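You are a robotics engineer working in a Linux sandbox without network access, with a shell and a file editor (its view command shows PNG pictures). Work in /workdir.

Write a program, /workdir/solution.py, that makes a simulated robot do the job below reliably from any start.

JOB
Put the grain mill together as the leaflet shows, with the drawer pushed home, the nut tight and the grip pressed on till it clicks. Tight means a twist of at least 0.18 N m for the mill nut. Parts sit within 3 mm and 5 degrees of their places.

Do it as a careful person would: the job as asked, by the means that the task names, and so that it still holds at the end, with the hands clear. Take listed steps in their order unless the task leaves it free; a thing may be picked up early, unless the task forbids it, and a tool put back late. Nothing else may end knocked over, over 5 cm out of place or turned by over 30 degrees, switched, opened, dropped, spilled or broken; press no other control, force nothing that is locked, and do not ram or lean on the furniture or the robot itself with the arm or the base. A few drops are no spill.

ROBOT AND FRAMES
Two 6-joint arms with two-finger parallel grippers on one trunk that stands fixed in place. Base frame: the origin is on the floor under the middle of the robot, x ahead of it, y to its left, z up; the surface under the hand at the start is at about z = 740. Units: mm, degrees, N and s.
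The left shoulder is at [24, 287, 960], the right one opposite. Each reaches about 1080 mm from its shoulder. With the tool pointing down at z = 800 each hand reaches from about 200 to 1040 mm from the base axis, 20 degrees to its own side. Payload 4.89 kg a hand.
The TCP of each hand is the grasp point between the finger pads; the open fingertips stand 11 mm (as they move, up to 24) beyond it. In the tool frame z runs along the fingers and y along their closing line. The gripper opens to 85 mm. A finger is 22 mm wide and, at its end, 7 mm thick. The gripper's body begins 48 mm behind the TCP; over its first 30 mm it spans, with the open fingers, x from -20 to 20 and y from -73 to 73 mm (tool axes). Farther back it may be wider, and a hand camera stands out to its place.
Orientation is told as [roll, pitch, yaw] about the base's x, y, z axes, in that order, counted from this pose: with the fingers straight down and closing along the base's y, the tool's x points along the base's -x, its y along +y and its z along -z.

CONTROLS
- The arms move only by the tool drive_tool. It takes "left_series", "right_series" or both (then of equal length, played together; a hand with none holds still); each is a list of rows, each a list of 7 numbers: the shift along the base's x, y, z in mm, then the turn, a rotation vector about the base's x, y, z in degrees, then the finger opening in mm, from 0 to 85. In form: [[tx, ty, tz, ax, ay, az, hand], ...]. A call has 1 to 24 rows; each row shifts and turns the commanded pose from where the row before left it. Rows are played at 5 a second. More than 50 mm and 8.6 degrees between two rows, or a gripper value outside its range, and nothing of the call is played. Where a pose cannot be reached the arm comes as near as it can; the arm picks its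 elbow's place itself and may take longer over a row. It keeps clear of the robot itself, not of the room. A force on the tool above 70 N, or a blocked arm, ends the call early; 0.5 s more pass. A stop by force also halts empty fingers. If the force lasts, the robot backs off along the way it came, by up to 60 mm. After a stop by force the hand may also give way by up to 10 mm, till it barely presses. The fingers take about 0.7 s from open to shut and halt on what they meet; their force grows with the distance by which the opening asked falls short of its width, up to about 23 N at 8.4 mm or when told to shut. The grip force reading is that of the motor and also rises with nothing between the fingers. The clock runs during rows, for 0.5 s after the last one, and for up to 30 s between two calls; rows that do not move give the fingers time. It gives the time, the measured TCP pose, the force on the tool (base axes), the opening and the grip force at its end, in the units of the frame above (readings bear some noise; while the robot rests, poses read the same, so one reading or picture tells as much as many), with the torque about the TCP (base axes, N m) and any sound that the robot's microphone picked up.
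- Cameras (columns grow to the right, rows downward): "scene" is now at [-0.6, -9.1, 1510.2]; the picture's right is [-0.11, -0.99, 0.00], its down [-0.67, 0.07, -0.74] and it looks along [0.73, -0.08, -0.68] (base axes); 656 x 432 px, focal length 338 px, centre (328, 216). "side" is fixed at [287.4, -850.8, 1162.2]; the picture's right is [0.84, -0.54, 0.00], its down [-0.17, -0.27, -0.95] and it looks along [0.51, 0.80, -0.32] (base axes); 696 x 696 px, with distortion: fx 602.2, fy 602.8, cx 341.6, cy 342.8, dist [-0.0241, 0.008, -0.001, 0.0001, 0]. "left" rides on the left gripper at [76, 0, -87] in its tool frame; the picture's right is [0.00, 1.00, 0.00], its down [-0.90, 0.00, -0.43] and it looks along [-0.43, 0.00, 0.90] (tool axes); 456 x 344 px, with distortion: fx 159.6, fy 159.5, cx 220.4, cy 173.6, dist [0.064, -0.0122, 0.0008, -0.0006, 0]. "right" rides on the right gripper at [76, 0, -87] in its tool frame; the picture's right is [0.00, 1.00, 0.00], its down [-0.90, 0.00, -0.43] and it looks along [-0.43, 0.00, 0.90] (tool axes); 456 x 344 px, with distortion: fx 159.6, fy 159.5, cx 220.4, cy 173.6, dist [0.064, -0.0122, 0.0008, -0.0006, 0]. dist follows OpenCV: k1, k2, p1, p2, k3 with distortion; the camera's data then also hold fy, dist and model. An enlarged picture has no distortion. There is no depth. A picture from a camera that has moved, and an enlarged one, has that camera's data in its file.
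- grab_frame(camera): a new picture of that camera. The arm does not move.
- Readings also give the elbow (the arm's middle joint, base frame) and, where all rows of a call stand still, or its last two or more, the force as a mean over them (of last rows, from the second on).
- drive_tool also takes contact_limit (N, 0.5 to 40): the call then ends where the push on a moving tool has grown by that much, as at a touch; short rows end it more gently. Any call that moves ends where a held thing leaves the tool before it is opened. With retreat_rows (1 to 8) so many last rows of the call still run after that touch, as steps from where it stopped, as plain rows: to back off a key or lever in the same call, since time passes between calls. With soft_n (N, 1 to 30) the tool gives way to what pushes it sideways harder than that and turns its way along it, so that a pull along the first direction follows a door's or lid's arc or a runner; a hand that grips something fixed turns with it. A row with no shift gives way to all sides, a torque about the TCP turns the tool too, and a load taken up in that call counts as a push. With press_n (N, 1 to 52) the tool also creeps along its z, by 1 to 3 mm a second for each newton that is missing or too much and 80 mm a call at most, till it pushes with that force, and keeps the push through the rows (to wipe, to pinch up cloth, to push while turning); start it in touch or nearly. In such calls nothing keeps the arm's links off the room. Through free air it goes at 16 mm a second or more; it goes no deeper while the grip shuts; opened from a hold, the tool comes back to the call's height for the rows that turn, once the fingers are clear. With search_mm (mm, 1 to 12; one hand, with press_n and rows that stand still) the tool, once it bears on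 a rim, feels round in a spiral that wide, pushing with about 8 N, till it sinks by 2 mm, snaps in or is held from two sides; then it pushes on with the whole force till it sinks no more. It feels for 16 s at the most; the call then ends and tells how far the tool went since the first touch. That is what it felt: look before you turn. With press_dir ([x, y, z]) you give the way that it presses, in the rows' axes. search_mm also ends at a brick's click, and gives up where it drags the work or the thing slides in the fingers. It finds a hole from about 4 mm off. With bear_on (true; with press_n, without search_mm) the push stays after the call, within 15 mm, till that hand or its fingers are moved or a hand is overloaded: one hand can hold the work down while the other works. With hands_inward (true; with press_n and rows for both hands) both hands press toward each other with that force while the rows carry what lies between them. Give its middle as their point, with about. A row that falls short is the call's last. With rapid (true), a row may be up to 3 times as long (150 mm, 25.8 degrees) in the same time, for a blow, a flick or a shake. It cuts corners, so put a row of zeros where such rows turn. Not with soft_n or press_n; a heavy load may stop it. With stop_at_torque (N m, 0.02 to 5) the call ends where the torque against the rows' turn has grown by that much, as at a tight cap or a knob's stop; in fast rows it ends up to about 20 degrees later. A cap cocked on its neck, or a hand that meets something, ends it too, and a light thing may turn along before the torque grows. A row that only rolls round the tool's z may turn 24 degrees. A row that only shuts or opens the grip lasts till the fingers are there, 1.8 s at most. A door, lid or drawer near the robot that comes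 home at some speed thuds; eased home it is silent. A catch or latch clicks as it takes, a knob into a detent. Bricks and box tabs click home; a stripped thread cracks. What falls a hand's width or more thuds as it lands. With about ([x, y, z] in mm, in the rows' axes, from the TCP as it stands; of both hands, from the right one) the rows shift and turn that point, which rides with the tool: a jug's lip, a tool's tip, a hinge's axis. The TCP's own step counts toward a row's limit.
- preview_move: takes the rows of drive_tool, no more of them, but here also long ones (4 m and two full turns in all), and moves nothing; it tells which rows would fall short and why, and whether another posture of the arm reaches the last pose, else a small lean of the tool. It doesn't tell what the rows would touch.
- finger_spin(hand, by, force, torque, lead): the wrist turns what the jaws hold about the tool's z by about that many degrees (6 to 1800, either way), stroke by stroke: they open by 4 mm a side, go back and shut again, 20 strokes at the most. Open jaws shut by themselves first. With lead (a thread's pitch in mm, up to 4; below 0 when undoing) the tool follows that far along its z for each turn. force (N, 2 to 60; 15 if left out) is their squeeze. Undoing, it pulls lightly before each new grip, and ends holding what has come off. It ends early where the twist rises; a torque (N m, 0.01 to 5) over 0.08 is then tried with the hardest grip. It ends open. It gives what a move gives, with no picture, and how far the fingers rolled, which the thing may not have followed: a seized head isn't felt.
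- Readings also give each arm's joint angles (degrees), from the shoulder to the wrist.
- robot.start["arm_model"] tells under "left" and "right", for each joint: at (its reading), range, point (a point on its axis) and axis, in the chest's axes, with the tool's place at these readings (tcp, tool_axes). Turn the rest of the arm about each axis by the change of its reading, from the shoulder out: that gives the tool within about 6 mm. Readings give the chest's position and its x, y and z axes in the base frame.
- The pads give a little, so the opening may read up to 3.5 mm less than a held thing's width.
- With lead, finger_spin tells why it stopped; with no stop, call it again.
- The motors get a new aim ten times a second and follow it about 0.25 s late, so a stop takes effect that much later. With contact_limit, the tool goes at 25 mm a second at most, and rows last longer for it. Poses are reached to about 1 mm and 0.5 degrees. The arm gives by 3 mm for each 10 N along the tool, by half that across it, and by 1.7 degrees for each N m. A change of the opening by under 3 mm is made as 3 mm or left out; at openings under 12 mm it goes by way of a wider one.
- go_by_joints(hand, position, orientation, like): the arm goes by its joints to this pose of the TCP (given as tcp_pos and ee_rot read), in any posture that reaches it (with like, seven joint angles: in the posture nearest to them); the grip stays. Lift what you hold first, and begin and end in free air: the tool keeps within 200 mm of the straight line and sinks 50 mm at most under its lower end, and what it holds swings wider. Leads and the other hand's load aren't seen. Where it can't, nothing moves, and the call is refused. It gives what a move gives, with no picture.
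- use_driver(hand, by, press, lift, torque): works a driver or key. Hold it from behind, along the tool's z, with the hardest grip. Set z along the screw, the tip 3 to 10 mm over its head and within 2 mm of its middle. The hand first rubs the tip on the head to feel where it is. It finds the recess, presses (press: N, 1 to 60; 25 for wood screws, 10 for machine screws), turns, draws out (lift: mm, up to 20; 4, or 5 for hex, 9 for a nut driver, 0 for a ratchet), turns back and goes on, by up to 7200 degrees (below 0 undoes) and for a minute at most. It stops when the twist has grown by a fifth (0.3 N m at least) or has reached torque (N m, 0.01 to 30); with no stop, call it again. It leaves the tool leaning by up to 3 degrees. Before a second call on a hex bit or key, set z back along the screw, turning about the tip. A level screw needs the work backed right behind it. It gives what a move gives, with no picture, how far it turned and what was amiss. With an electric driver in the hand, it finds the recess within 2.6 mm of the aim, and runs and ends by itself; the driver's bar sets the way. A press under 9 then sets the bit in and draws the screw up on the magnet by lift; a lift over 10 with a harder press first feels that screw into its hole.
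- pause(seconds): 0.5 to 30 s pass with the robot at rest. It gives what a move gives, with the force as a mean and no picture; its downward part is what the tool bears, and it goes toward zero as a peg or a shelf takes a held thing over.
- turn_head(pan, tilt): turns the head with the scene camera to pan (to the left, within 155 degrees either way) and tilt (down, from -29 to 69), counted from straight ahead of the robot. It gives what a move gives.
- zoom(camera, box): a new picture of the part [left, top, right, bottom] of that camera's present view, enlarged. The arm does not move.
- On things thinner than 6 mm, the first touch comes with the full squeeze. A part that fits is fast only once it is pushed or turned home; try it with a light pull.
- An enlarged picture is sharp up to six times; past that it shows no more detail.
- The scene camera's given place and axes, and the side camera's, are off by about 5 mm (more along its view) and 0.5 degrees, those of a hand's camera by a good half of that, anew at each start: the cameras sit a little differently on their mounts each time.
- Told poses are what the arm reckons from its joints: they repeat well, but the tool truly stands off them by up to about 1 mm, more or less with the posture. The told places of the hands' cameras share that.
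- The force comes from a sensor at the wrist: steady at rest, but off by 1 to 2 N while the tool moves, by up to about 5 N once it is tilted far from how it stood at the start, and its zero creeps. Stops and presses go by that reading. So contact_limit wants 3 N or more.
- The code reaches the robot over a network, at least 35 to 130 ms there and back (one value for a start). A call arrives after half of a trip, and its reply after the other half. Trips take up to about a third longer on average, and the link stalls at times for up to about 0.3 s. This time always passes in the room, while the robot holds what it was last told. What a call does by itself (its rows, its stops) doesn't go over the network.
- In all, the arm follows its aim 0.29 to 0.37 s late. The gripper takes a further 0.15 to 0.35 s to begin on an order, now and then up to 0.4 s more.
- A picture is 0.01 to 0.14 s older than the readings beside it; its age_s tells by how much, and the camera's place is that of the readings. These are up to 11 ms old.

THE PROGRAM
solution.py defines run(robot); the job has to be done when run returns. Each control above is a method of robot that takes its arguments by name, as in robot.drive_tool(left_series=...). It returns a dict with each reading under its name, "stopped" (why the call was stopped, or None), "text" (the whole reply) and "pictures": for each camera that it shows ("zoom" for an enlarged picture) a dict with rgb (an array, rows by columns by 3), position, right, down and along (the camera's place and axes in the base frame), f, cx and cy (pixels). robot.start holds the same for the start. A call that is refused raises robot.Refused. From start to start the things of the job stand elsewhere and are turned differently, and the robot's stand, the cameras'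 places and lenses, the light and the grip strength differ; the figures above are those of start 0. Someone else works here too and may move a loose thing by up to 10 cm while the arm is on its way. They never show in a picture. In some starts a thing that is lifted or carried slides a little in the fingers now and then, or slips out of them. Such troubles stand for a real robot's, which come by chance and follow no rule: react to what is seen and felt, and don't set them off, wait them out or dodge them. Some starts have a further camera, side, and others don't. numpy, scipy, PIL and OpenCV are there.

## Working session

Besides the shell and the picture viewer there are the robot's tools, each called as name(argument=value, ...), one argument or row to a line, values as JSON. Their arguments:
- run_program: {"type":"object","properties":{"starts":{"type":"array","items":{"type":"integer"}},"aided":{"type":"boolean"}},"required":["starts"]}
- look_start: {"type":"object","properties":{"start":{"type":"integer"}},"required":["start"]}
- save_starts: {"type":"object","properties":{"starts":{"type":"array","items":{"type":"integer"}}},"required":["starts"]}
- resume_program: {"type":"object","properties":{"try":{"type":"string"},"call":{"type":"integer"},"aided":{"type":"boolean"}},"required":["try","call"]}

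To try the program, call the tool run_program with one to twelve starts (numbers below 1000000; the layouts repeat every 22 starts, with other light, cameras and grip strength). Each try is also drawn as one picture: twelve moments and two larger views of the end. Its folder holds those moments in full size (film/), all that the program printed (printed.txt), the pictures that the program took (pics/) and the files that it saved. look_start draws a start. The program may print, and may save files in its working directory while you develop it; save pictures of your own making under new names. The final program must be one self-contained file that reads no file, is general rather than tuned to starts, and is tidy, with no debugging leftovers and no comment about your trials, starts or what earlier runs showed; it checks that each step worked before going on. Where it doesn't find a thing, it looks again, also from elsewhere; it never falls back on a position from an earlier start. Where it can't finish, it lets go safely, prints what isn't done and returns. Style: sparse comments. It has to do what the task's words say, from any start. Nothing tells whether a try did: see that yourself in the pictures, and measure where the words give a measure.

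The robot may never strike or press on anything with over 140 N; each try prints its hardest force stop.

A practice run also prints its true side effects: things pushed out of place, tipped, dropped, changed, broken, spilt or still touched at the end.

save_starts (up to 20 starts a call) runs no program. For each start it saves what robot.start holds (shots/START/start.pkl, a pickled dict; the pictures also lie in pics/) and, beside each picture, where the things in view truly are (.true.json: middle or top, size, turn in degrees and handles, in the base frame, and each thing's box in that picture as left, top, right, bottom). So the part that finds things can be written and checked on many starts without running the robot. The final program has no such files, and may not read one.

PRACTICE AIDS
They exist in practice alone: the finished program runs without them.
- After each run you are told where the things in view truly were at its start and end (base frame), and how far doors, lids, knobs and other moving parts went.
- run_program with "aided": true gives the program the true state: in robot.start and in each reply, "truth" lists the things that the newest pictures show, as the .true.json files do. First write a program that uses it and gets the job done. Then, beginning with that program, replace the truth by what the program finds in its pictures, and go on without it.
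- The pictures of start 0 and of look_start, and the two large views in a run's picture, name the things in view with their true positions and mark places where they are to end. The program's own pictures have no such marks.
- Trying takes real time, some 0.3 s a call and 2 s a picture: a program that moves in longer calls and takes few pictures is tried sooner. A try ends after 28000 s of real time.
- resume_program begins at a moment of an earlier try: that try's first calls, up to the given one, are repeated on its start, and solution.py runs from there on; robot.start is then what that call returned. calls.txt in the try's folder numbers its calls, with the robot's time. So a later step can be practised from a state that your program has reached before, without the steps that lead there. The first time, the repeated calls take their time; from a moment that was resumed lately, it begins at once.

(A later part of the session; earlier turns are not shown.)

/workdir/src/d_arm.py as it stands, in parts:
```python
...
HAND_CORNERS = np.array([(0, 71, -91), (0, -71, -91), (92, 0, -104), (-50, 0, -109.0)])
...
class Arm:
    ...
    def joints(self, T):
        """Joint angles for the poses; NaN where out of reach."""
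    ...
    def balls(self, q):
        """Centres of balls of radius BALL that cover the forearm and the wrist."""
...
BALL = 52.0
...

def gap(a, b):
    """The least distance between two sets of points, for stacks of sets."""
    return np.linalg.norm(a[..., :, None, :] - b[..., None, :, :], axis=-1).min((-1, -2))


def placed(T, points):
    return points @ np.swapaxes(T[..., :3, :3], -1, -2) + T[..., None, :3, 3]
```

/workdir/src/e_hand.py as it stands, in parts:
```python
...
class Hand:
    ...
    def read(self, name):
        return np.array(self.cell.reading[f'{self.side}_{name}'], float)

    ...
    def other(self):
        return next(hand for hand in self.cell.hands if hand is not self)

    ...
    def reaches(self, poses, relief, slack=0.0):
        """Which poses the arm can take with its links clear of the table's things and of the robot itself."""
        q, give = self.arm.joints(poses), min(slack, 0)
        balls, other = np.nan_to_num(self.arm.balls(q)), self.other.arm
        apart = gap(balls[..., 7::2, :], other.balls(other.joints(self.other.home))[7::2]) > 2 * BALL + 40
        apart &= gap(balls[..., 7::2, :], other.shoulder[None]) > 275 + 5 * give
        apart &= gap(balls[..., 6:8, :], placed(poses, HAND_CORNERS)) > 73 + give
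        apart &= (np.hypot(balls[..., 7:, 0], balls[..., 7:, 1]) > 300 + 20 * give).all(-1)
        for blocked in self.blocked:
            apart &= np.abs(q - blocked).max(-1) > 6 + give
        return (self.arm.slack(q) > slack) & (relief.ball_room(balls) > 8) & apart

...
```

```bash
cd /workdir && sed -i 's/^def gap(a, b):/def least_distance(a, b):/; /"""The least distance between two sets of points, for stacks of sets."""/s//"""Between two sets of points, for stacks of sets."""/' src/d_arm.py && python - <<'E'
import re
s=open('src/e_hand.py').read()
s=s.replace("""        apart = gap(balls[..., 7::2, :], other.balls(other.joints(self.other.home))[7::2]) > 2 * BALL + 40
        apart &= gap(balls[..., 7::2, :], other.shoulder[None]) > 275 + 5 * give
        apart &= gap(balls[..., 6:8, :], placed(poses, HAND_CORNERS)) > 73 + give
""","""        wrist = balls[..., 7::2, :]
        apart = least_distance(wrist, other.balls(other.joints(self.other.home))[7::2]) > 2 * BALL + 40
        apart &= least_distance(wrist, other.shoulder[None]) > 275 + 5 * give
        apart &= least_distance(balls[..., 6:8, :], placed(poses, HAND_CORNERS)) > 73 + give
""")
open('src/e_hand.py','w').write(s)
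E
grep -n "gap(" src/*.py; cp dev/stub.py solution.py; cat src/cc_find.py | sed -n 1,310p
```

```text
# ---------------------------------------------------------------- finding things

# Warmth, greenness, lightness and grain of each paint against the table top: usual values, and how far they stray.
PAINTS = {'board': ((-0.2, 0.01, -0.63, 0.03), (0.09, 0.025, 0.35, 0.15)),
          'brass': ((1.05, 0.33, -0.6, 0.2), (0.4, 0.14, 0.8, 0.4)),
          'cream': ((0.125, 0.045, -0.3, 0.07), (0.08, 0.022, 0.5, 0.2)),
          'granite': ((0.045, -0.01, -0.45, 0.18), (0.1, 0.03, 0.45, 0.07)),
          'iron': ((-0.07, 0.043, -1.0, 0.1), (0.1, 0.025, 0.45, 0.3)),
          'paper': ((0.0, -0.01, 0.0, 0.05), (0.1, 0.04, 0.4, 0.3)),
          'steel': ((-0.05, -0.01, -0.3, 0.2), (0.1, 0.03, 0.7, 0.25)),
          'wood': ((0.48, 0.05, -0.5, 0.08), (0.16, 0.06, 0.7, 0.3)),
          'dark': ((0.0, 0.0, -2.0, 0.2), (1.0, 1.0, 1.0, 1.0))}
EDGE_BINS = 12


def blurred(image, sigma):
    return cv2.GaussianBlur(image.astype(np.float32), (0, 0), sigma)


def as_bytes(shares):
    return (shares * 255).astype(np.uint8)


class Overview(View):
    """Pictures from one place, joined as if taken straight down, with maps of edges and of each paint."""

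    def __init__(self, views, extent=480.0):
        eye = views[0].pose[:3, 3]
        frame, f = shift(*eye) @ turn('x', 180), eye[2] - TABLE
        maps, corners = [], []
        for v in views:
            lens = np.array([[v.f, 0, v.centre[0]], [0, v.f, v.centre[1]], [0, 0, 1]])
            maps.append(lens @ v.pose[:3, :3].T @ frame[:3, :3])
            rays = np.array([(x, y, 1) for x in (0, v.width) for y in (0, v.height)]) @ np.linalg.inv(maps[-1]).T
            corners.append(np.clip(f * rays[:, :2] / np.maximum(rays[:, 2:], 0.05), -extent, extent))
        low, size = np.vstack(corners).min(0), np.ceil(np.ptp(np.vstack(corners), axis=0)).astype(int) + 1
        to_ray = np.array([[1 / f, 0, low[0] / f], [0, 1 / f, low[1] / f], [0, 0, 1]])
        total, weight = np.zeros((size[1], size[0], 3), np.float32), np.full((size[1], size[0]), 1e-6, np.float32)
        for v, M in zip(views, maps):
            share = np.minimum(cv2.distanceTransform(v.clear_pixels(), cv2.DIST_L2, 3), 30)
            warp = partial(cv2.warpPerspective, M=M @ to_ray, dsize=tuple(size),
                           flags=cv2.INTER_LINEAR | cv2.WARP_INVERSE_MAP)
            share, rgb = warp(share), warp(blurred(v.rgb, max(0.3, 0.35 * v.f / f)))
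            total, weight = total + rgb * share[..., None], weight + share
        self.valid = cv2.erode((weight > 0.5).astype(np.uint8), np.ones((7, 7), np.uint8), borderValue=0) > 0
        cx, cy = -low - PIXEL_SHIFT
        picture = dict(rgb=(total / weight[..., None]).astype(np.uint8), f=f, cx=cx, cy=cy, position=eye,
                       right=frame[:3, 0], down=frame[:3, 1], along=frame[:3, 2])
        super().__init__(picture, 'down', {'down': np.eye(4)})
        self.edges = self.edge_maps()
        self.blank = cv2.distanceTransform((~self.valid | (self.edges.max(0) < 50)).astype(np.uint8), cv2.DIST_L2, 3)
        self.paints, self.cover = self.paint_maps(), None

    def within(self, uv, margin=3):
        return super().within(uv, margin) & self.valid[self.index(uv)]

    def paint_maps(self):
        logs = np.log(blurred(self.rgb, 1.0) + 4)
        light = logs.mean(2)
        table = np.median(logs[self.valid & (light > np.percentile(light[self.valid], 45))], 0)
        bare = (self.valid & (self.blank > 25) & (np.abs(light - table.mean()) < 0.4))[::4, ::4]
        cast = blurred((logs[::4, ::4] - table) * bare[..., None], 30) / (blurred(bare, 30) + 0.01)[..., None]
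        r, g, b = np.moveaxis(logs - table - cv2.resize(cast, light.shape[::-1]), 2, 0)
        grain = np.sqrt(np.maximum(blurred(light ** 2, 3) - blurred(light, 3) ** 2, 0))
        traits = r - b, g - (r + b) / 2, (r + g + b) / 3, grain
        return np.stack([as_bytes((1 + sum(((t - m) / s) ** 2 for t, m, s in zip(traits, *paint)) / 6) ** -3)
                         for paint in PAINTS.values()])

    def edge_maps(self):
        xx = yy = xy = 0
        grey = self.tone.mean(2)
        for layer in [grey] + [self.tone[..., k] - grey for k in range(3)]:
            gx, gy = (cv2.Sobel(layer, cv2.CV_32F, *d, scale=1 / 8) for d in ((1, 0), (0, 1)))
            xx, yy, xy = xx + blurred(gx * gx, 1), yy + blurred(gy * gy, 1), xy + blurred(gx * gy, 1)
        maps = []
        for a in np.arange(EDGE_BINS, dtype=np.float32) * 2 * np.pi / EDGE_BINS:
            along = np.maximum((xx - yy) * np.cos(a) + 2 * xy * np.sin(a), 0) / (xx + yy + FAINT_EDGE ** 2)
            maps.append(as_bytes(blurred(cv2.dilate(along ** 2, np.ones((3, 3), np.uint8)), 1.3)))
        return np.stack(maps)

    def screen(self, things, paint):
        """Notes how high the known things stand at each pixel: endlessly high where they could pass for the paint."""
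        eye, cover = self.pose[:3, 3], np.where(self.valid, -np.inf, np.inf).astype(np.float32)
        for shape, pose in things:
            tris, normals = apply(pose, shape.tris), shape.normals @ pose[:3, :3].T
            depth = np.einsum('ij,ij->i', normals, eye - tris[:, 0])
            corners = np.round(self.pixels(self.local(tris))).astype(np.int32)
            faces = np.full(cover.shape, -1, np.int32)
            for k in sorted(np.flatnonzero(depth > 0), key=tris[..., 2].max(1).__getitem__):
                cv2.fillConvexPoly(faces, corners[k], int(k))
            at = np.nonzero(faces >= 0)
            k, rays = faces[at], np.c_[(self.centre - np.c_[at[::-1]]) / self.f * [1, -1], np.ones(len(at[0]))]
            height = eye[2] - depth[k] / np.maximum((normals[k] * rays).sum(1), 1e-3)
            height = np.clip(height, tris[k, :, 2].min(1), tris[k, :, 2].max(1))
            cover[at] = np.maximum(cover[at], np.where(np.isin(shape.paint, (paint, 'paper'))[k], np.inf, height))
        self.cover = cv2.dilate(cover, np.ones((3, 3), np.uint8))

    def spots(self, paint, height, step, radius):
        """Grid cells over the table where the paint shows at that height, with edges nearby."""
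        shows = (self.paints[list(PAINTS).index(paint)] > 100) & (self.cover < TABLE) & (self.blank < radius)
        rows, columns = np.nonzero(shows[::2, ::2])
        rays = (2 * np.c_[columns, rows] - self.centre) / self.f * [1, -1]
        return np.round((self.pose[:2, 3] + rays * (self.pose[2, 3] - height)) / step).astype(int)

    def tally(self, shape, rest, places):
        """Paint found, paint in sight, edges found and edges in sight, with the shape at each of the places."""
        R, eye = rest[:3, :3], (self.pose[:3, 3] - places).astype(np.float32)

        def look(points):
            rays = points.astype(np.float32) - eye[:, None]
            at = self.index(np.float32(self.centre) + rays[..., :2] / rays[..., 2:] * np.float32([-self.f, self.f]))
            return at, rays, rays[..., 2] + np.float32(self.pose[2, 3]) > self.cover[at]

        def facing(points, normals):
            return np.maximum(unit(eye) @ normals.T, 0) * (eye @ normals.T > (points * normals).sum(1))

        skin, dots = shape.exposed(rest)
        points, normals = apply(rest, shape.skin[skin]), shape.normals[shape.skin_face[skin]] @ R.T
        at, _, free = look(points)
        weight = free * facing(points, normals) / len(skin)
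        paints = np.array([list(PAINTS).index(p) for p in shape.paint[shape.skin_face[skin]]])
        result = [(self.paints[(paints, *at)] * weight).sum(1) / 255, weight.sum(1)]

        points, t = apply(rest, shape.dots[dots]), (shape.tangents[dots] @ R.T).astype(np.float32)
        at, rays, free = look(points)
        sides = shape.sides[dots] @ R.T
        grazing = np.abs(unit(eye) @ sides.mean(1).T) < 0.3
        fronting = facing(points, sides[:, 0]) + facing(points, sides[:, 1]) > 0
        weight = free * np.where(shape.sharp[dots], fronting, grazing) / len(dots)
        run = t[:, :2] - rays[..., :2] * t[:, 2:] / rays[..., 2:]
        bins = np.round(np.arctan2(run[..., 0], run[..., 1]) * EDGE_BINS / np.pi).astype(int) % EDGE_BINS
        return np.array(result + [(self.edges[(bins, *at)] * weight).sum(1) / 255, weight.sum(1)])

    def paint_shown(self, shape, pose, others):
        """How much of the shape's surface is in sight, and how much of that has the right paint."""
        q, normals = self.local(apply(pose, shape.skin[:500])), shape.normals[shape.skin_face[:500]] @ pose[:3, :3].T
        area = -np.einsum('ij,ij->i', unit(q), normals @ self.pose[:3, :3])
        index = np.flatnonzero((area > 0.1) & self.within(self.pixels(q)))
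        index = index[~hidden(self.pose, q[index], [(shape, pose), *others])]
        paints = np.array([list(PAINTS).index(p) for p in shape.paint[shape.skin_face[index]]], int)
        right = self.paints[(paints, *self.index(self.pixels(q[index])))] / 255
        return np.array([right @ area[index], area[index].sum()]) / len(q)


def resting(shape, attitude):
    return shift(z=-apply(attitude, shape.tris.reshape(-1, 3))[:, 2].min()) @ attitude


# How each thing is sought: the paint that gives it away, that paint's height and its distance from the thing's
# anchor, the turns to try, and the anchor.
Look = namedtuple('Look', 'paint height reach turns anchor')
ON_FLOOR = (4, 4, 0.05, 0.02, 0.02, 4)
LOOKS = {'board': Look('board', 8, 40, range(0, 180, 4), (0, 0, 0)),
         'housing': Look('wood', 80, 40, range(0, 360, 6), (0, 0, 0)),
         'leaflet': Look('iron', 45, 20, range(-120, -59, 2), (121, -76, 0)),
         'hopper': Look('cream', 70, 20, [0], (0, 0, 47)),
         'drawer': Look('wood', 30, 15, range(0, 360, 6), (0, 45, 26)),
         'runner': Look('granite', 24, 12, [0, 20, 40], (0, 0, 10)),
         'bed stone': Look('granite', 24, 6, [0], (0, 0, 10)),
         'crank': Look('iron', 20, 6, range(0, 360, 5), (-48, 0, 5)),
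         'nut': Look('brass', 20, 6, [0], (0, 0, 8)),
         'grip': Look('wood', 24, 6, range(0, 360, 20), (0, 0, 25)),
         'washer': Look('steel', 16, 6, [0], (0, 0, 2))}


def turns_for(name, attitude, step):
    return [0] if name in ROUND and abs(attitude[2, 2]) > 0.99 else range(0, 360, step)


def judge(shape, pose, overviews, others, spread):
    """Fits a guess to the overviews; returns how well paint and edges agree, and the pose."""
    pose, share = fit(shape, pose, overviews, spread, (3.5, 2.2, 1.4), others)
    right, seen = sum(o.paint_shown(shape, pose, others) for o in overviews)
    return np.sqrt(right / (seen + 0.02)) * share, pose


def screened(overviews, others, paint):
    for o in overviews:
        o.screen([(shape, pose) for shape, pose in others if shape.high[2] > 2 * BOARD], paint)


def agreement(shape, rest, places, overviews):
    """How well the paint and how well the edges agree, with the shape at each of the places."""
    chunks = np.array_split(places, len(places) // 1500 + 1)
    right, seen, found, edges = np.hstack([sum(o.tally(shape, rest, c) for o in overviews) for c in chunks])
    return np.sqrt(right / (seen + 0.1)), found / (edges + 0.1)


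def best_guesses(shape, rests, places, overviews, keep):
    """Those pairs of a turn and a place that agree best with the overviews and differ from each other."""
    table = np.array([np.prod(agreement(shape, rest, places, overviews), 0) for rest in rests])
    guesses = []
    for k in np.argsort(-table, axis=None)[:3000]:
        guess = shift(*places[k % len(places)]) @ rests[k // len(places)]
        if not any(alike(guess, T, 7, 45) for T in guesses):
            guesses.append(guess)
            if len(guesses) == keep:
                break
    return guesses


def search(name, overviews, others, allowed, lie=0):
    """The pose of a thing that agrees best with the overviews, and how well. `others` bear it or hide it; `lie`
    picks one of its attitudes."""
    shape, look, attitude = SHAPES[name], LOOKS[name], ATTITUDES.get(name, [np.eye(4)])[lie]
    if lie:
        look = look._replace(reach=look.reach + 10, turns=turns_for(name, attitude, 8))
    step = 3.0 if shape.radius < 40 else 6.0 if name == 'board' else 4.0
    screened(overviews, others, look.paint)
    cells = np.vstack([o.spots(look.paint, TABLE + look.height, step, shape.radius) for o in overviews])
    if not len(cells):
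        return 0.0, None
    pad = int(look.reach / step)
    grid = np.zeros(np.ptp(cells, axis=0) + 2 * pad + 1, np.uint8)
    grid[tuple((cells - cells.min(0) + pad).T)] = 1
    cells = np.argwhere(Relief.widened(grid, pad)) + cells.min(0) - pad
    floor = Relief(others)
    places = np.c_[cells * step, floor.under(cells * step)]
    if shape.radius < 110:
        overhanging = np.c_[cells * step, floor.wide[-1][floor.cells(places)]]
        places = np.unique(np.vstack([places, overhanging]).round(1), axis=0)
    places = places[(places[:, 2] < TABLE + 3 * BOARD) & allowed(places)]
    if not len(places):
        return 0.0, None
    rests = [turn('z', a) @ resting(shape, attitude @ inverse(shift(*look.anchor))) for a in look.turns]
    if len(places) * len(rests) > 30000 and np.ptp(look.turns) > 90:
        rough = np.max([agreement(shape, rest, places, overviews)[0] for rest in rests[::len(rests) // 8]], 0)
        places = places[np.argsort(-rough)[:900]]
    guesses = best_guesses(shape, rests, places, overviews, 6)
    score, pose = best_of(judge(shape, T, overviews, others, ON_FLOOR) for T in guesses)
    if shape.radius < 110:
        for start in (pose, shift(z=5) @ pose):
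            askew, other = judge(shape, start, overviews, others, (4, 4, 2, 3, 3, 4))
            if askew > 1.12 * score:
                score, pose = askew / 1.12, other
    return score, pose


def rummage(name, overviews, others, allowed, near):
    """Like `search`, for a part near a point that may lie any way up, also on or against other things."""
    shape, look, rng = SHAPES[name], LOOKS[name], np.random.default_rng(0)
    screened(overviews, others, look.paint)
    grid = np.moveaxis(np.mgrid[-220:221:4, -220:221:4, 2:210:4], 0, -1).reshape(-1, 3) + (*near[:2], TABLE)
    grid = grid[allowed(grid)]
    shown, seen, size = 0, 0, min(shape.radius, 20 if name == 'crank' else 50)
    for o in overviews:
        at = o.index(o.pixels(o.local(grid)))
        paint = blurred(o.paints[list(PAINTS).index(look.paint)] * (o.cover < np.inf) * (o.blank < size), size / 2.5)
        shown, seen = shown + paint[at] * (grid[:, 2] > o.cover[at]), seen + (grid[:, 2] > o.cover[at])
    grid, places = grid[np.argsort(-shown / (seen + 1))[:20000]], []
    while len(grid) and len(places) < 60:
        places.append(grid[0])
        grid = grid[np.linalg.norm(grid - grid[0], axis=1) > size / 2]
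    places = np.array(places)
    overviews = sorted(overviews, key=lambda o: -o.within(o.pixels(o.local(places))).sum())[:5]
    spins = Rotation.random(300 if name in (*ROUND, 'runner') else 2500, 0).as_rotvec(degrees=True)
    rests = [nudged(np.eye(4), np.r_[0, 0, 0, spin]) @ inverse(shift(*look.anchor)) for spin in spins]
    guesses = best_guesses(shape, rests, places, overviews, 24)
    cube = np.array([*itertools.product((-1, 0, 1), repeat=3)])
    for scale, keep in ((1, 16), (0.7, 12), (0.45, 8), (0.3, 6)):
        for k, T in enumerate(guesses):
            middle, spins = apply(T, shape.middle), np.vstack([np.zeros(3), rng.normal(0, 9 * scale, (20, 3))])
            rests = [shift(*-middle) @ nudged(T, np.r_[0, 0, 0, spin], middle) for spin in spins]
            guesses[k] = best_guesses(shape, rests, middle + cube * scale * (2 + size / 6), overviews, 1)[0]
        guesses = sorted(guesses, key=lambda T: -np.prod(agreement(shape, T, np.zeros((1, 3)), overviews)))[:keep]
    results = [judge(shape, T, overviews, others, (4, 4, 4, 5, 5, 5)) for T in guesses]
    return best_of((score * (apply(T, shape.cloud)[:, 2].min() > TABLE - 6), T) for score, T in results)


def shade(view, points):
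    uv = view.pixels(view.local(points)).astype(np.float32)
    return np.log(cv2.remap(view.tone.mean(2), uv.reshape(len(uv), -1, 2), None, cv2.INTER_LINEAR,
                            borderMode=cv2.BORDER_REPLICATE)).reshape(uv.shape[:-1])


def furrows_aligned(pose, views):
    """The bed stone's pose, turned so that its furrows match (they repeat every 30 degrees), and their contrast."""
    def lines(*offsets):
        line = [(x, y, 20) for x in np.linspace(9, 24, 12) for y in offsets]
        return np.concatenate([apply(turn('z', a), line) for a in range(0, 360, 30)])

    poses = np.array([pose @ turn('z', a) for a in np.arange(-15, 15, 0.5)])
    lands, furrows = placed(poses, lines(3.6, 6.1)), placed(poses, lines(4.5, 5.2))
    contrast = sum(shade(view, lands).mean(1) - shade(view, furrows).mean(1) for view in views)
    return poses[np.argmax(contrast)], contrast.max() / len(views)


def notch_evidence(pose, view, others):
    """For each of the six ways the slot may run: how much darker its mouth is than the stone, and how well it shows."""
    def wall(places):
        return np.array([(np.sqrt(29.1 ** 2 - y ** 2), y, z) for y, z in places])

    inside = wall(itertools.product(np.linspace(-2.7, 2.7, 7), (1.6, 2.3, 3, 3.7)))
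    around_it = wall([*itertools.product((-5, -4.4, 4.4, 5), (1.5, 2.5, 3.5, 4.5)),
                      *itertools.product(np.linspace(-4, 4, 9), (5.6, 6.2))])
    in_front = others + view.blockers
    dark, shown = np.zeros(6), np.zeros(6)
    for k in range(12):
        T = pose @ turn('z', 30 * k)
        q = view.local(apply(T, around_it))
        facing = unit(view.pose[:3, 3] - apply(T, (29, 0, 2))) @ T[:3, 0]
        if facing > 0.3 and view.within(view.pixels(q)).all() and not hidden(view.pose, q, in_front).any():
            tries = np.array([T @ turn('z', a) @ shift(z=z) for a in (-1.2, 0, 1.2) for z in (-0.6, 0, 0.6)])
            stone = np.percentile(shade(view, placed(tries, around_it)), 25, 1)
            mouth = np.percentile(shade(view, placed(tries, inside)), 75, 1)
            dark[k % 6], shown[k % 6] = (stone - mouth).max(), facing
    return dark, shown
```

run_program(
  starts=[17,21],
  aided=true,
)

```text
start 17: the program ran to its end; ended at 1365 s after 695 calls; force stops 0; side effects: none; picture: runs/046_start17/film.png
truly, at the start (base frame, mm): mill housing middle [657.0, -30.0, 841.0], turned -92.0 degrees; bed stone middle [516.0, 139.0, 756.0], turned -66.0 degrees; runner stone middle [583.0, 293.0, 790.0], turned -90.0 degrees; hopper middle [687.0, 246.0, 795.0], turned -12.0 degrees; crank middle [623.0, -367.0, 766.0], turned 72.0 degrees; thrust washer middle [658.0, -330.0, 758.0], turned -88.0 degrees; flour drawer middle [603.0, -215.0, 774.0], turned -90.0 degrees; crank grip middle [717.0, -202.0, 761.0], turned -7.0 degrees; mill nut middle [499.0, -213.0, 748.0], turned -179.0 degrees; crank board middle [655.0, -260.0, 748.0], turned -90.0 degrees; stone board middle [658.0, 233.0, 744.0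], turned -90.0 degrees; mill leaflet middle [916.0, 0.0, 873.0], turned -93.0 degrees
truly, at the end (base frame, mm): mill housing middle [657.0, -30.0, 841.0], turned -92.0 degrees; bed stone middle [657.0, -30.0, 834.0], turned -93.0 degrees; runner stone middle [656.0, -30.0, 886.0], turned -93.0 degrees; hopper middle [657.0, -30.0, 868.0], turned -43.0 degrees; crank middle [656.0, -43.0, 935.0], turned -93.0 degrees; thrust washer middle [658.0, -30.0, 930.0], turned -55.0 degrees; flour drawer middle [640.0, -29.0, 780.0], turned -92.0 degrees; crank grip middle [652.0, -114.0, 949.0], turned 118.0 degrees; mill nut middle [657.0, -30.0, 940.0], turned -103.0 degrees
truly, parts that move: light switch rocker turns from -7 (shut) to 7 (open) degrees: -7 at the start, -7 to -7 on the way, -7 at the end
Setback: the bed stone is not where it was.
Setback: the runner is not where it was.
Setback: the grip slipped out of the fingers.
DONE 1365.1

start 21: the program ran to its end; ended at 2390 s after 1333 calls; force stops 0; side effects: none; picture: runs/046_start21/film.png
truly, at the start (base frame, mm): mill housing middle [662.0, -13.0, 841.0], turned -86.0 degrees; bed stone middle [532.0, 137.0, 758.0], turned -76.0 degrees; runner stone middle [580.0, 280.0, 790.0], turned -90.0 degrees; hopper middle [688.0, 197.0, 795.0], turned 108.0 degrees; crank middle [763.0, -209.0, 771.0], turned 73.0 degrees; thrust washer middle [655.0, -330.0, 758.0], turned -90.0 degrees; flour drawer middle [603.0, -215.0, 774.0], turned -90.0 degrees; crank grip middle [713.0, -328.0, 761.0], turned 7.0 degrees; mill nut middle [505.0, -286.0, 748.0], turned 22.0 degrees; crank board middle [655.0, -260.0, 748.0], turned -90.0 degrees; stone board middle [655.0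, 220.0, 744.0], turned -90.0 degrees
truly, at the end (base frame, mm): mill housing middle [626.0, -12.0, 841.0], turned -85.0 degrees; bed stone middle [626.0, -12.0, 834.0], turned -86.0 degrees; runner stone middle [626.0, -12.0, 886.0], turned -142.0 degrees; hopper middle [625.0, -13.0, 868.0], turned 78.0 degrees; crank middle [628.0, -25.0, 935.0], turned -82.0 degrees; thrust washer middle [625.0, -12.0, 929.0], turned -67.0 degrees; flour drawer middle [609.0, -13.0, 780.0], turned -85.0 degrees; crank grip middle [637.0, -96.0, 949.0], turned 63.0 degrees; mill nut middle [626.0, -12.0, 939.0], turned -166.0 degrees
truly, parts that move: light switch rocker turns from -7 (shut) to 7 (open) degrees: -7 at the start, -7 to -7 on the way, -7 at the end
Setback: the nut slipped out of the fingers.
Setback: the nut cannot be reached.
Setback: the nut is not where it was.
Setback: the nut cannot be reached.
Setback: the nut is not to be seen.
Setback: the nut cannot be reached.
Setback: the nut is not to be seen.
Setback: the nut cannot be reached.
Setback: the washer was not between the fingers.
Setback: the washer is not where it was.
Setback: the washer is not where it was.
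DONE 2389.9
```

```bash
cd /workdir; grep -E "tube|BLOCKED|SETBACK" runs/046_start17/log.txt; echo; grep -E "tube|BLOCKED|SETBACK" runs/046_start21/log.txt; head -60 runs/046_start17/log.txt | cut -c1-200
```

```text
 119.7 tube bed stone 0.32 ERR[-1.1  3.9 -2.9] yaw86.8 t0
 125.6 tube runner 0.22 ERR[ -70.8 -153.5   -1.4] yaw127.7 t0
 132.7 tube bed stone 0.32 ERR[-1.4  4.2 -1.9] yaw80.1 t0
 344.3 tube bed stone 0.08 ERR[-54.7   4.4  27.7] yaw-13.6 t106
 351.4 tube runner 0.23 ERR[   4.7 -294.5   28.7] yaw-179.8 t106
 359.1 tube bed stone 0.15 ERR[-53.9   4.6  28.6] yaw-11.4 t106
 375.3 SETBACK the bed stone is not where it was
 491.7 tube bed stone 0.2 ERR[   5.  -296.4   27.4] yaw-49.2 t106
 499.4 tube runner 0.52 ERR[-24.9  -1.1  16.3] yaw150.1 t106
 581.6 SETBACK the runner is not where it was
1237.5 SETBACK the grip slipped out of the fingers

 122.3 tube bed stone 0.82 ERR[ 0.2  0.8 -0.3] yaw109.7 t0
 128.6 tube runner 0.3 ERR[ -48.4 -141.1    0.1] yaw149.1 t0
 135.7 tube bed stone 0.83 ERR[-0.1  1.2  0.1] yaw115.6 t0
 620.0 SETBACK the nut slipped out of the fingers
 707.9 SETBACK the nut cannot be reached
 782.9 SETBACK the nut is not where it was
 860.9 SETBACK the nut cannot be reached
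 912.9 SETBACK the nut is not to be seen
1005.4 SETBACK the nut cannot be reached
1056.0 SETBACK the nut is not to be seen
1148.7 SETBACK the nut cannot be reached
1171.3 SETBACK the washer was not between the fingers
1707.6 SETBACK the washer is not where it was
1817.5 SETBACK the washer is not where it was
  19.3 find housing 0.58 ERR[-1.2  2.6  1.3] yaw-0.1 t0
  53.1 calibrate right 0.76 [-1.9 -0.1  2.6] ERR[ 1.1 -0.6  0.2] yaw-0.2 t0
  82.4 calibrate left 0.75 [-1.7  1.4 -0.6] ERR[-0.2  0.8  0.3] yaw-0.2 t0
  82.4 find board:1 0.71 ERR[-0.  -0.7 -4.4] yaw180.0 t0
  82.4 find board:2 0.63 ERR[-1.1  0.  -0.2] yaw179.9 t0
  82.4 find leaflet 0.55 ERR[ 0.5 -0.3 -1.2] yaw0.7 t0
  82.4 find hopper 0.55 ERR[-0.5  1.2  0.3] yaw14.1 t0
  82.4 find drawer 0.68 ERR[ 0.7 -0.8  0. ] yaw-0.0 t0
  82.4 find runner 0.49 ERR[ -69.7 -154.3   -8.5] yaw134.1 t0
  82.4 find bed stone 0.34 ERR[ 62.2 157.5   1.1] yaw66.0 t12
  82.4 find rests 0.65 
  82.4 find crank 0.62 ERR[  4.2  -3.  -11.1] yaw-3.0 t8
  82.4 find nut 0.77 ERR[ 0.2 -0.5  0. ] yaw178.9 t0
  82.4 find grip 0.74 ERR[ 1.1 -1.1  0.1] yaw-128.1 t78
  82.4 find washer 0.85 ERR[ 3.5 -3.7 -8.3] yaw87.9 t0
 119.7 tube bed stone 0.32 ERR[-1.1  3.9 -2.9] yaw86.8 t0
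 125.6 tube runner 0.22 ERR[ -70.8 -153.5   -1.4] yaw127.7 t0
 132.7 tube bed stone 0.32 ERR[-1.4  4.2 -1.9] yaw80.1 t0
 133.9 STATE before_drawer 58
 133.9 plan drawer Way 3.2 left (array([-0.,  0., -1.]), array([23., -4., 48.]), 0.0)
 140.5 refit drawer 0.84 0.84 0.0
 140.5 study drawer 0.84 0.87 moved [ 0.2  1.2 -0. ] tilt 0.0 ERR[0.9 0.4 0. ] yaw-0.1 t0
 142.8 refit drawer 0.82 0.82 0.2
 142.8 study drawer 0.82 0.86 moved [ 0.1  1.6 -0. ] tilt 0.0 ERR[0.8 0.8 0. ] yaw-0.1 t0
 142.8 plan drawer Way 3.0 left (array([-0., -0., -1.]), array([23., -4., 48.]), 0.0)
 149.2 feel [ -0.  -0. -26.] None [ 565.7 -190.9  801.9] [ 0.2  0.9 -0.3] 26.0
 151.1 feel [ 1.1 -0.3 -6. ] None [ 567.9 -191.2  795.8] [ 0.1  0.4 -0.2] 26.0
 152.6 closed drawer 8.0 27.7 [-0.9 -0.2  0.3] [ 0.9 -0.1 -0. ]
 154.4 lifted 8.0 [ 0.1  0.1 -1. ] [ 0.    0.09 -0.01]
 154.4 load drawer 0.8 [ 0.49  0.51 -2.22] [-0.3  0.1  0.1] ERR[ 0.  -0.   1.7] yaw-0.1 t0
 160.7 mill housing 0.78 [ 0.4 -0.2  1.1] 0.5 ERR[0.2 0.6 1.4] yaw0.2 t0
 163.4 load drawer 0.72 [-0.06  0.04  0.14] [-0.2 -0.1  0. ] ERR[-0.3  0.4  1.1] yaw0.1 t0
 170.1 feel [-0. -0. -9.] stopped in row 11 [500.3  -1.1 800.9] [-0.2  0.2 -0.3] 8.0
 170.1 drawer height 0.8
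 178.9 feel [62.  -1.9  0. ] None [563.1  -3.3 801.5] [-1.3  0.7  2.5] 8.0
 198.8 feel [60.  -1.9  0. ] stopped in row 14 [567.8 -24.9 799.7] [-0.7  0.5 -0.3] 0.0
 198.8 pushed [-1.7 -2.2  0.4]
 207.5 mill housing 0.77 [-0.2 -0.1 -0.2] -0.3 ERR[-0.1  0.5  1.2] yaw-0.0 t0
 207.5 confirm drawer 0.78 [ 0.5 -1.   0. ] 0.1 -0.2 ERR[-0.1 -0.5  0.4] yaw-0.3 t0
 208.9 STATE before_bed_stone 104
 208.9 plan bed stone Way 0.7 right (array([ 0.65,  0.06, -0.76]), array([-11.,  -0.,  23.]), 0.0)
 223.2 refit bed stone 0.51 0.39 15.7
 223.2 furrows 0 0.012
 223.2 study bed stone 0.51 0.58 moved [ 6.7 -1.7 -4.9] tilt 164.3 ERR[ 68.9 155.8   1.5] yaw67.2 t12
 225.4 refit bed stone 0.61 0.66 2.0
 225.4 furrows 0 0.015
 225.4 study bed stone 0.66 0.72 moved [ 4.8 -4.8 -4.4] tilt 180.0 ERR[ 67.  152.7   2. ] yaw65.0 t12
 230.9 notch [ 0.   -0.18 -0.08  0.06  0.    0.  ] [0.   0.68 0.78 0.62 0.   0.  ] [ 0.35  0.67  0.78  0.62  0.27 -0.  ]
 234.5 notch [ 0.01  0.    0.    0.04 -0.05 -0.01] [0.53 0.   0.   0.35 0.65 0.72] [ 0.54  0.18 -0.07  0.34  0.64  0.72]
 234.5 slot [ 0.01 -0.18 -0.08  0.06 -0.05 -0.01] ERR[ 67.  152.7   2. ] yaw-27.0 t12
 246.7 refit bed stone 0.69 0.68 179.2
 246.7 furrows 1 0.004
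 246.7 study bed stone 0.68 0.71 moved [ 0.1  2.1 -0. ] tilt 180.0 ERR[ 67.2 154.8   2. ] yaw-27.0 t12
 251.0 refit bed stone 0.69 0.68 179.5
 251.0 furrows 1 0.013
 251.0 study bed stone 0.68 0.71 moved [0.  1.7 0. ] tilt 180.0 ERR[ 67.1 154.4   2. ] yaw-27.0 t12
 251.0 plan bed stone Way inf None None
 251.0 plan bed stone WayAside 9.0 left (array([ 0.22, -0.73, -0.64]), array([-5.,  0.,  8.]), 1.0)
 257.7 refit bed stone 0.62 0.65 178.6
 257.7 furrows 1 0.012
```

View /workdir/runs/046_start21/film.png

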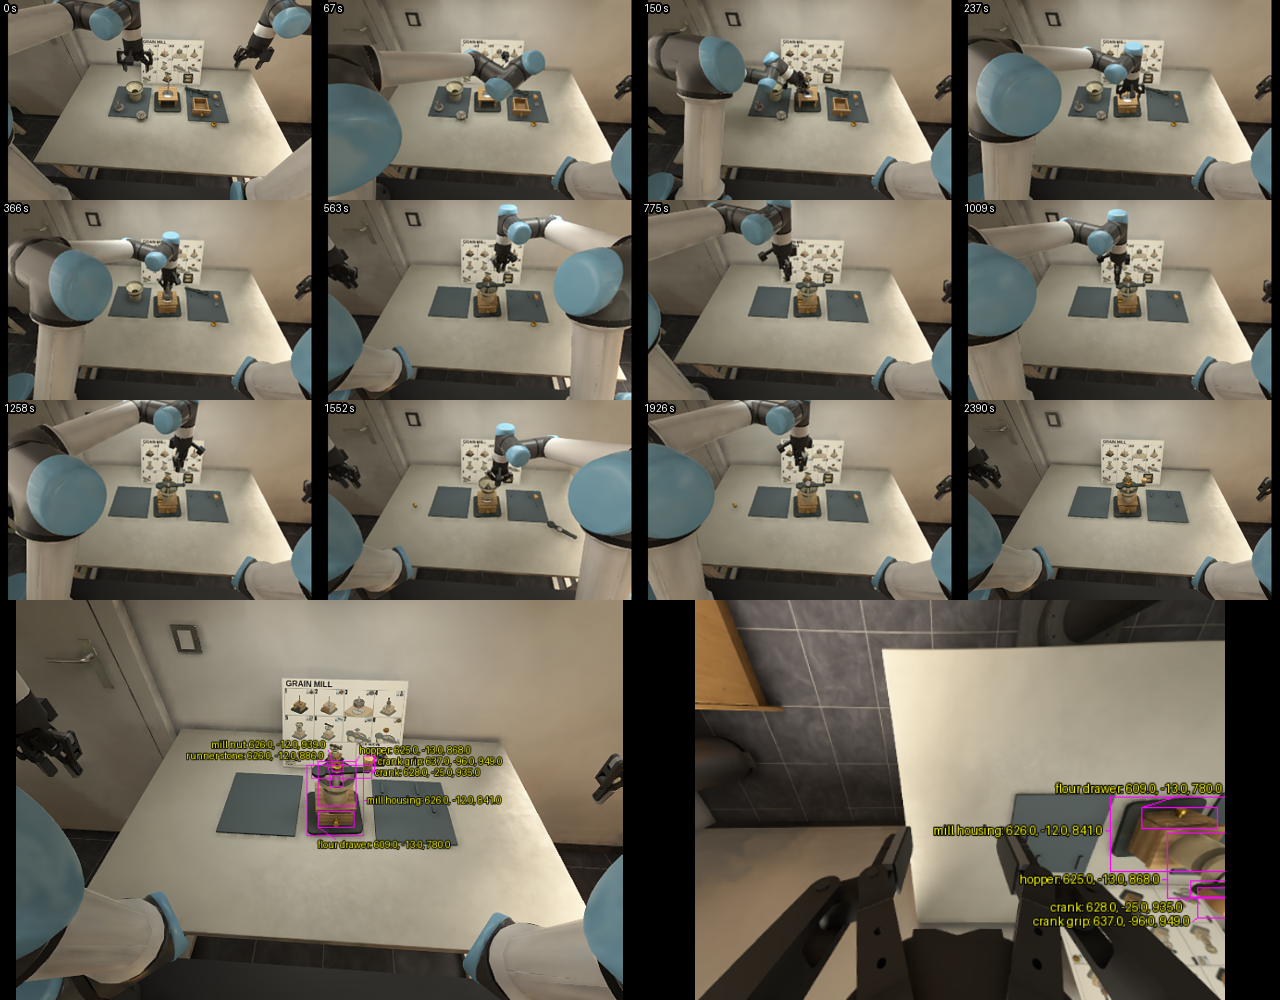

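```bash
cd /workdir && ls runs/046_start17 | grep tube; ls runs/046_start21 | grep tube; python - <<'E'
import cv2,glob,numpy as np
fs=sorted(glob.glob('runs/046_start17/*tube.jpg'))[:2]+sorted(glob.glob('runs/046_start21/*tube.jpg'))[:2]
cv2.imwrite('/tmp/m.png',np.vstack([cv2.imread(f) for f in fs]))
E
cat src/c_see.py; grep -n "TUBE" -A2 src/b_parts.py; cat dev/sv.py
```

```text
snap_005_tube.jpg
snap_005_tube.pkl
snap_006_tube.jpg
snap_006_tube.pkl
snap_007_tube.jpg
snap_007_tube.pkl
snap_025_tube.jpg
snap_025_tube.pkl
snap_026_tube.jpg
snap_026_tube.pkl
snap_027_tube.jpg
snap_027_tube.pkl
snap_034_tube.jpg
snap_034_tube.pkl
snap_035_tube.jpg
snap_035_tube.pkl
snap_005_tube.jpg
snap_005_tube.pkl
snap_006_tube.jpg
snap_006_tube.pkl
snap_007_tube.jpg
snap_007_tube.pkl
# ---------------------------------------------------------------- pictures

PIXEL_SHIFT = -0.5
FAINT_EDGE = 3.0


def hidden(eye, q, things, slack=1.0):
    """Which points (in the eye's frame) lie behind one of the (shape, pose) things."""
    covered = np.zeros(len(q), bool)
    rays = unit(q)
    ends = (q - slack * rays).astype(np.float32)
    for shape, pose in things:
        T = inverse(eye) @ pose
        middle = apply(T, shape.middle)
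        near = np.flatnonzero(~covered & (np.linalg.norm(np.cross(rays, middle), axis=1) < shape.radius))
        if not len(near):
            continue
        tris, normals = apply(T, shape.tris), shape.normals @ T[:3, :3].T
        offset = np.einsum('ij,ij->i', normals, tris[:, 0])
        tris, normals, offset = tris[offset < 0], normals[offset < 0], offset[offset < 0]
        hit = ends[near] @ normals.T.astype(np.float32) < offset
        for a, b in ((1, 0), (2, 1), (0, 2)):
            hit &= ends[near] @ np.cross(tris[:, a], tris[:, b]).T.astype(np.float32) >= 0
        covered[near] = hit.any(1)
    return covered


class View:
    """An enlarged picture with its camera; `mounts` holds each camera's correction."""

    def __init__(self, picture, camera, mounts, blockers=()):
        self.rgb = np.asarray(picture['rgb'])
        self.height, self.width = self.rgb.shape[:2]
        self.f, self.centre = float(picture['f']), np.array([picture['cx'], picture['cy']], float) + PIXEL_SHIFT
        self.told = shift(*picture['position'])
        axes = np.array([picture['right'], picture['down'], picture['along']], float).T
        self.told[:3, :3] = Rotation.from_matrix(axes).as_matrix()
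        self.camera, self.mounts, self.blockers = camera, mounts, list(blockers)
        self.tone = np.sqrt(cv2.GaussianBlur(self.rgb.astype(np.float32), (0, 0), 0.7) + 6) * 20

    @property
    def pose(self):
        return self.told @ self.mounts[self.camera]

    def local(self, points):
        return apply(inverse(self.pose), points)

    def pixels(self, q):
        return self.centre + self.f * q[..., :2] / np.maximum(q[..., 2:], 1e-3)

    def within(self, uv, margin=3):
        return (uv > margin).all(-1) & (uv[..., 0] < self.width - 1 - margin) & (uv[..., 1] < self.height - 1 - margin)

    def index(self, uv):
        ij = (uv + 0.5).astype(np.int32)
        return np.clip(ij[..., 1], 0, self.height - 1), np.clip(ij[..., 0], 0, self.width - 1)

    def silhouette(self, things, grow=0):
        mask = np.zeros((self.height, self.width), np.uint8)
        for shape, pose in things:
            q = self.local(apply(pose, shape.tris))
            for corners in self.pixels(q[(q[..., 2] > 22).all(1)]):
                cv2.fillConvexPoly(mask, np.round(np.clip(corners, -9000, 9000)).astype(np.int32), 1)
        return cv2.dilate(mask, np.ones((2 * grow + 1,) * 2, np.uint8)) > 0

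    def clear_pixels(self):
        clear = ~self.silhouette(self.blockers, 8)
        clear[[0, -1]] = clear[:, [0, -1]] = False
        return clear.astype(np.uint8)

    def outline(self, shape, pose, others=(), most=500):
        """Indices of the shape's edge points that this view should show."""
        T = inverse(self.pose) @ pose
        q = apply(T, shape.dots)
        facing = np.einsum('nkj,nj->nk', shape.sides @ T[:3, :3].T, q) < 0
        shown = np.where(shape.sharp, facing.any(1), facing[:, 0] != facing[:, 1])
        index = np.flatnonzero(shown & (q[:, 2] > 20) & self.within(self.pixels(q)))
        if len(index) > 2 * most:
            index = index[np.linspace(0, len(index) - 1, 2 * most).astype(int)]
        in_front = [(shape, pose), *others, *(blocker for blocker in self.blockers if blocker[0] is not shape)]
        index = index[~hidden(self.pose, q[index], in_front)]
        return index[np.linspace(0, len(index) - 1, min(most, len(index))).astype(int)]

    def project(self, shape, pose, index):
        """Camera points, pixels, picture normals and picture lengths of the indexed edge points."""
        T = inverse(self.pose) @ pose
        q, t = apply(T, shape.dots[index]), shape.tangents[index] @ T[:3, :3].T
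        run = t[:, :2] - q[:, :2] * t[:, 2:] / q[:, 2:]
        normal = unit(np.c_[-run[:, 1], run[:, 0]])
        return q, self.pixels(q), normal, np.minimum(np.linalg.norm(run, axis=1), 1) * shape.span[index]

    def steps_across(self, uv, normal, reach):
        """Offsets along each normal, and the strength of the picture's edge where it peaks there."""
        count = int(np.ceil(reach)) + 2
        offsets = np.arange(-count, count + 1.0)
        sideways = np.c_[normal[:, 1], -normal[:, 0]]
        line = uv[:, None] + offsets[None, :, None] * normal[:, None]
        profile = sum(cv2.remap(self.tone, (line + s * sideways[:, None]).astype(np.float32), None, cv2.INTER_LINEAR,
                                borderMode=cv2.BORDER_REPLICATE) for s in (-2, -0.7, 0.7, 2)) / 4
        change = (profile[:, 2:] - profile[:, :-2]) / 2
        grey = change.mean(2)
        slope = np.sqrt(grey ** 2 + 3 * ((change - grey[..., None]) ** 2).mean(2))
        before, here, after = slope[:, :-2], slope[:, 1:-1], slope[:, 2:]
        peak = (here >= before) & (here > after)
        exact = offsets[2:-2] + np.where(peak, 0.5 * (before - after) / np.minimum(before - 2 * here + after, -1e-6), 0)
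        return exact, np.where(peak, here ** 2 / (here ** 2 + FAINT_EDGE ** 2), 0)

    def match(self, shape, pose, index, reach):
        """For each edge point: miss (mm), weight, and the direction in which moving it closes the miss."""
        q, uv, normal, length = self.project(shape, pose, index)
        scale = q[:, 2] / self.f
        sigma = np.maximum(reach / scale, 1.0)[:, None]
        offsets, strength = self.steps_across(uv, normal, min(2.5 * sigma.max(), 45))
        merit = strength * np.exp(-0.5 * (offsets / sigma) ** 2)
        best = (np.arange(len(q)), merit.argmax(1))
        pull = np.c_[normal, -np.einsum('ij,ij->i', normal, q[:, :2]) / q[:, 2]]
        return offsets[best] * scale, merit[best], length, pull, q


def fit(shape, pose, views, spread, reaches=(3, 2, 1.2, 0.7, 0.4), others=(), axes=np.eye(3), mount_spread=None):
    """Moves the shape onto the views' edges. `spread` is how far it may be off along and about `axes`; with
    `mount_spread` the camera's mount is corrected too. Returns the pose and the share of its edges that show."""
    prior = np.diag(1 / np.square(np.r_[spread, [1e-4] * 6 if mount_spread is None else mount_spread]))
    basis, moved, share = np.kron(np.eye(2), axes), np.zeros(12), 0.0
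    for k, reach in enumerate(np.repeat(reaches, 2)):
        if k % 4 == 0:
            shown = [view.outline(shape, pose, others) for view in views]
        middle = apply(pose, shape.middle)
        H, g, found, total = prior.copy(), -prior @ moved, 0.0, 1e-9
        for view, index in zip(views, shown):
            if len(index) < 5:
                continue
            miss, merit, length, pull, q = view.match(shape, pose, index, reach)
            push = pull @ view.pose[:3, :3].T
            J = np.c_[np.c_[push, np.radians(np.cross(apply(view.pose, q) - middle, push))] @ basis,
                      -pull, -np.radians(np.cross(q, pull))]
            H += J.T @ (J * (merit * length)[:, None])
            g += J.T @ (merit * length * miss)
            found, total = found + merit @ length, total + length.sum()
        step = np.linalg.solve(H, g)
        moved += step
        pose, share = nudged(pose, basis @ step[:6], middle), found / total
        if mount_spread is not None:
            views[0].mounts[views[0].camera] = views[0].mounts[views[0].camera] @ nudged(np.eye(4), step[6:])
    return pose, share
111:TUBE = hex_shape().lathe([(11.8, 50), (11.8, 74.3), (10.8, 75.5), (8, 75.5)], 'steel', 48).done(1.5)
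112-SHAFT_TIP = Shape().at(shift(z=SHAFT_TOP)).lathe([(3.9, -14), (3.9, -1.1), (2.8, 0), (0, 0)], 'steel', 32).done(0.7)
113-PIN_TIP = Shape().at(shift(CRANK_THROW)).lathe([(3.6, 8), (3.6, 28.3), (2.4, 29.9), (0, 29.9)], 'steel', 32).done(0.7)
exec(open('/workdir/dev/env.py').read())
def load(run,s):
    S=pickle.load(open(f'/workdir/runs/{run}_start{s}/survey.pkl','rb')); m=S.get('mounts',{'left':np.eye(4),'right':np.eye(4)})
    V=[View(l['pic'],l['hand'],m,[(Gripper.at(l['w']).shape,l['pose'])]) for l in S['views']]
    return S,V
def true_pose(t):
    n=TRUE[t['name']]; s=SHAPES[n]
    return shift(*t['centre'])@turn('z',t['yaw'])@shift(*-s.middle)
def load_snap(f):
    S=pickle.load(open(f,'rb')); V=[]
    for l in S['views']:
        V.append(View(l['pic'],l['hand'],{l['hand']:l['mount']},[(Gripper.at(l['w']).shape,l['pose'])]+[(SHAPES[k],T) for k,T in l['load']]))
    return S,V
```

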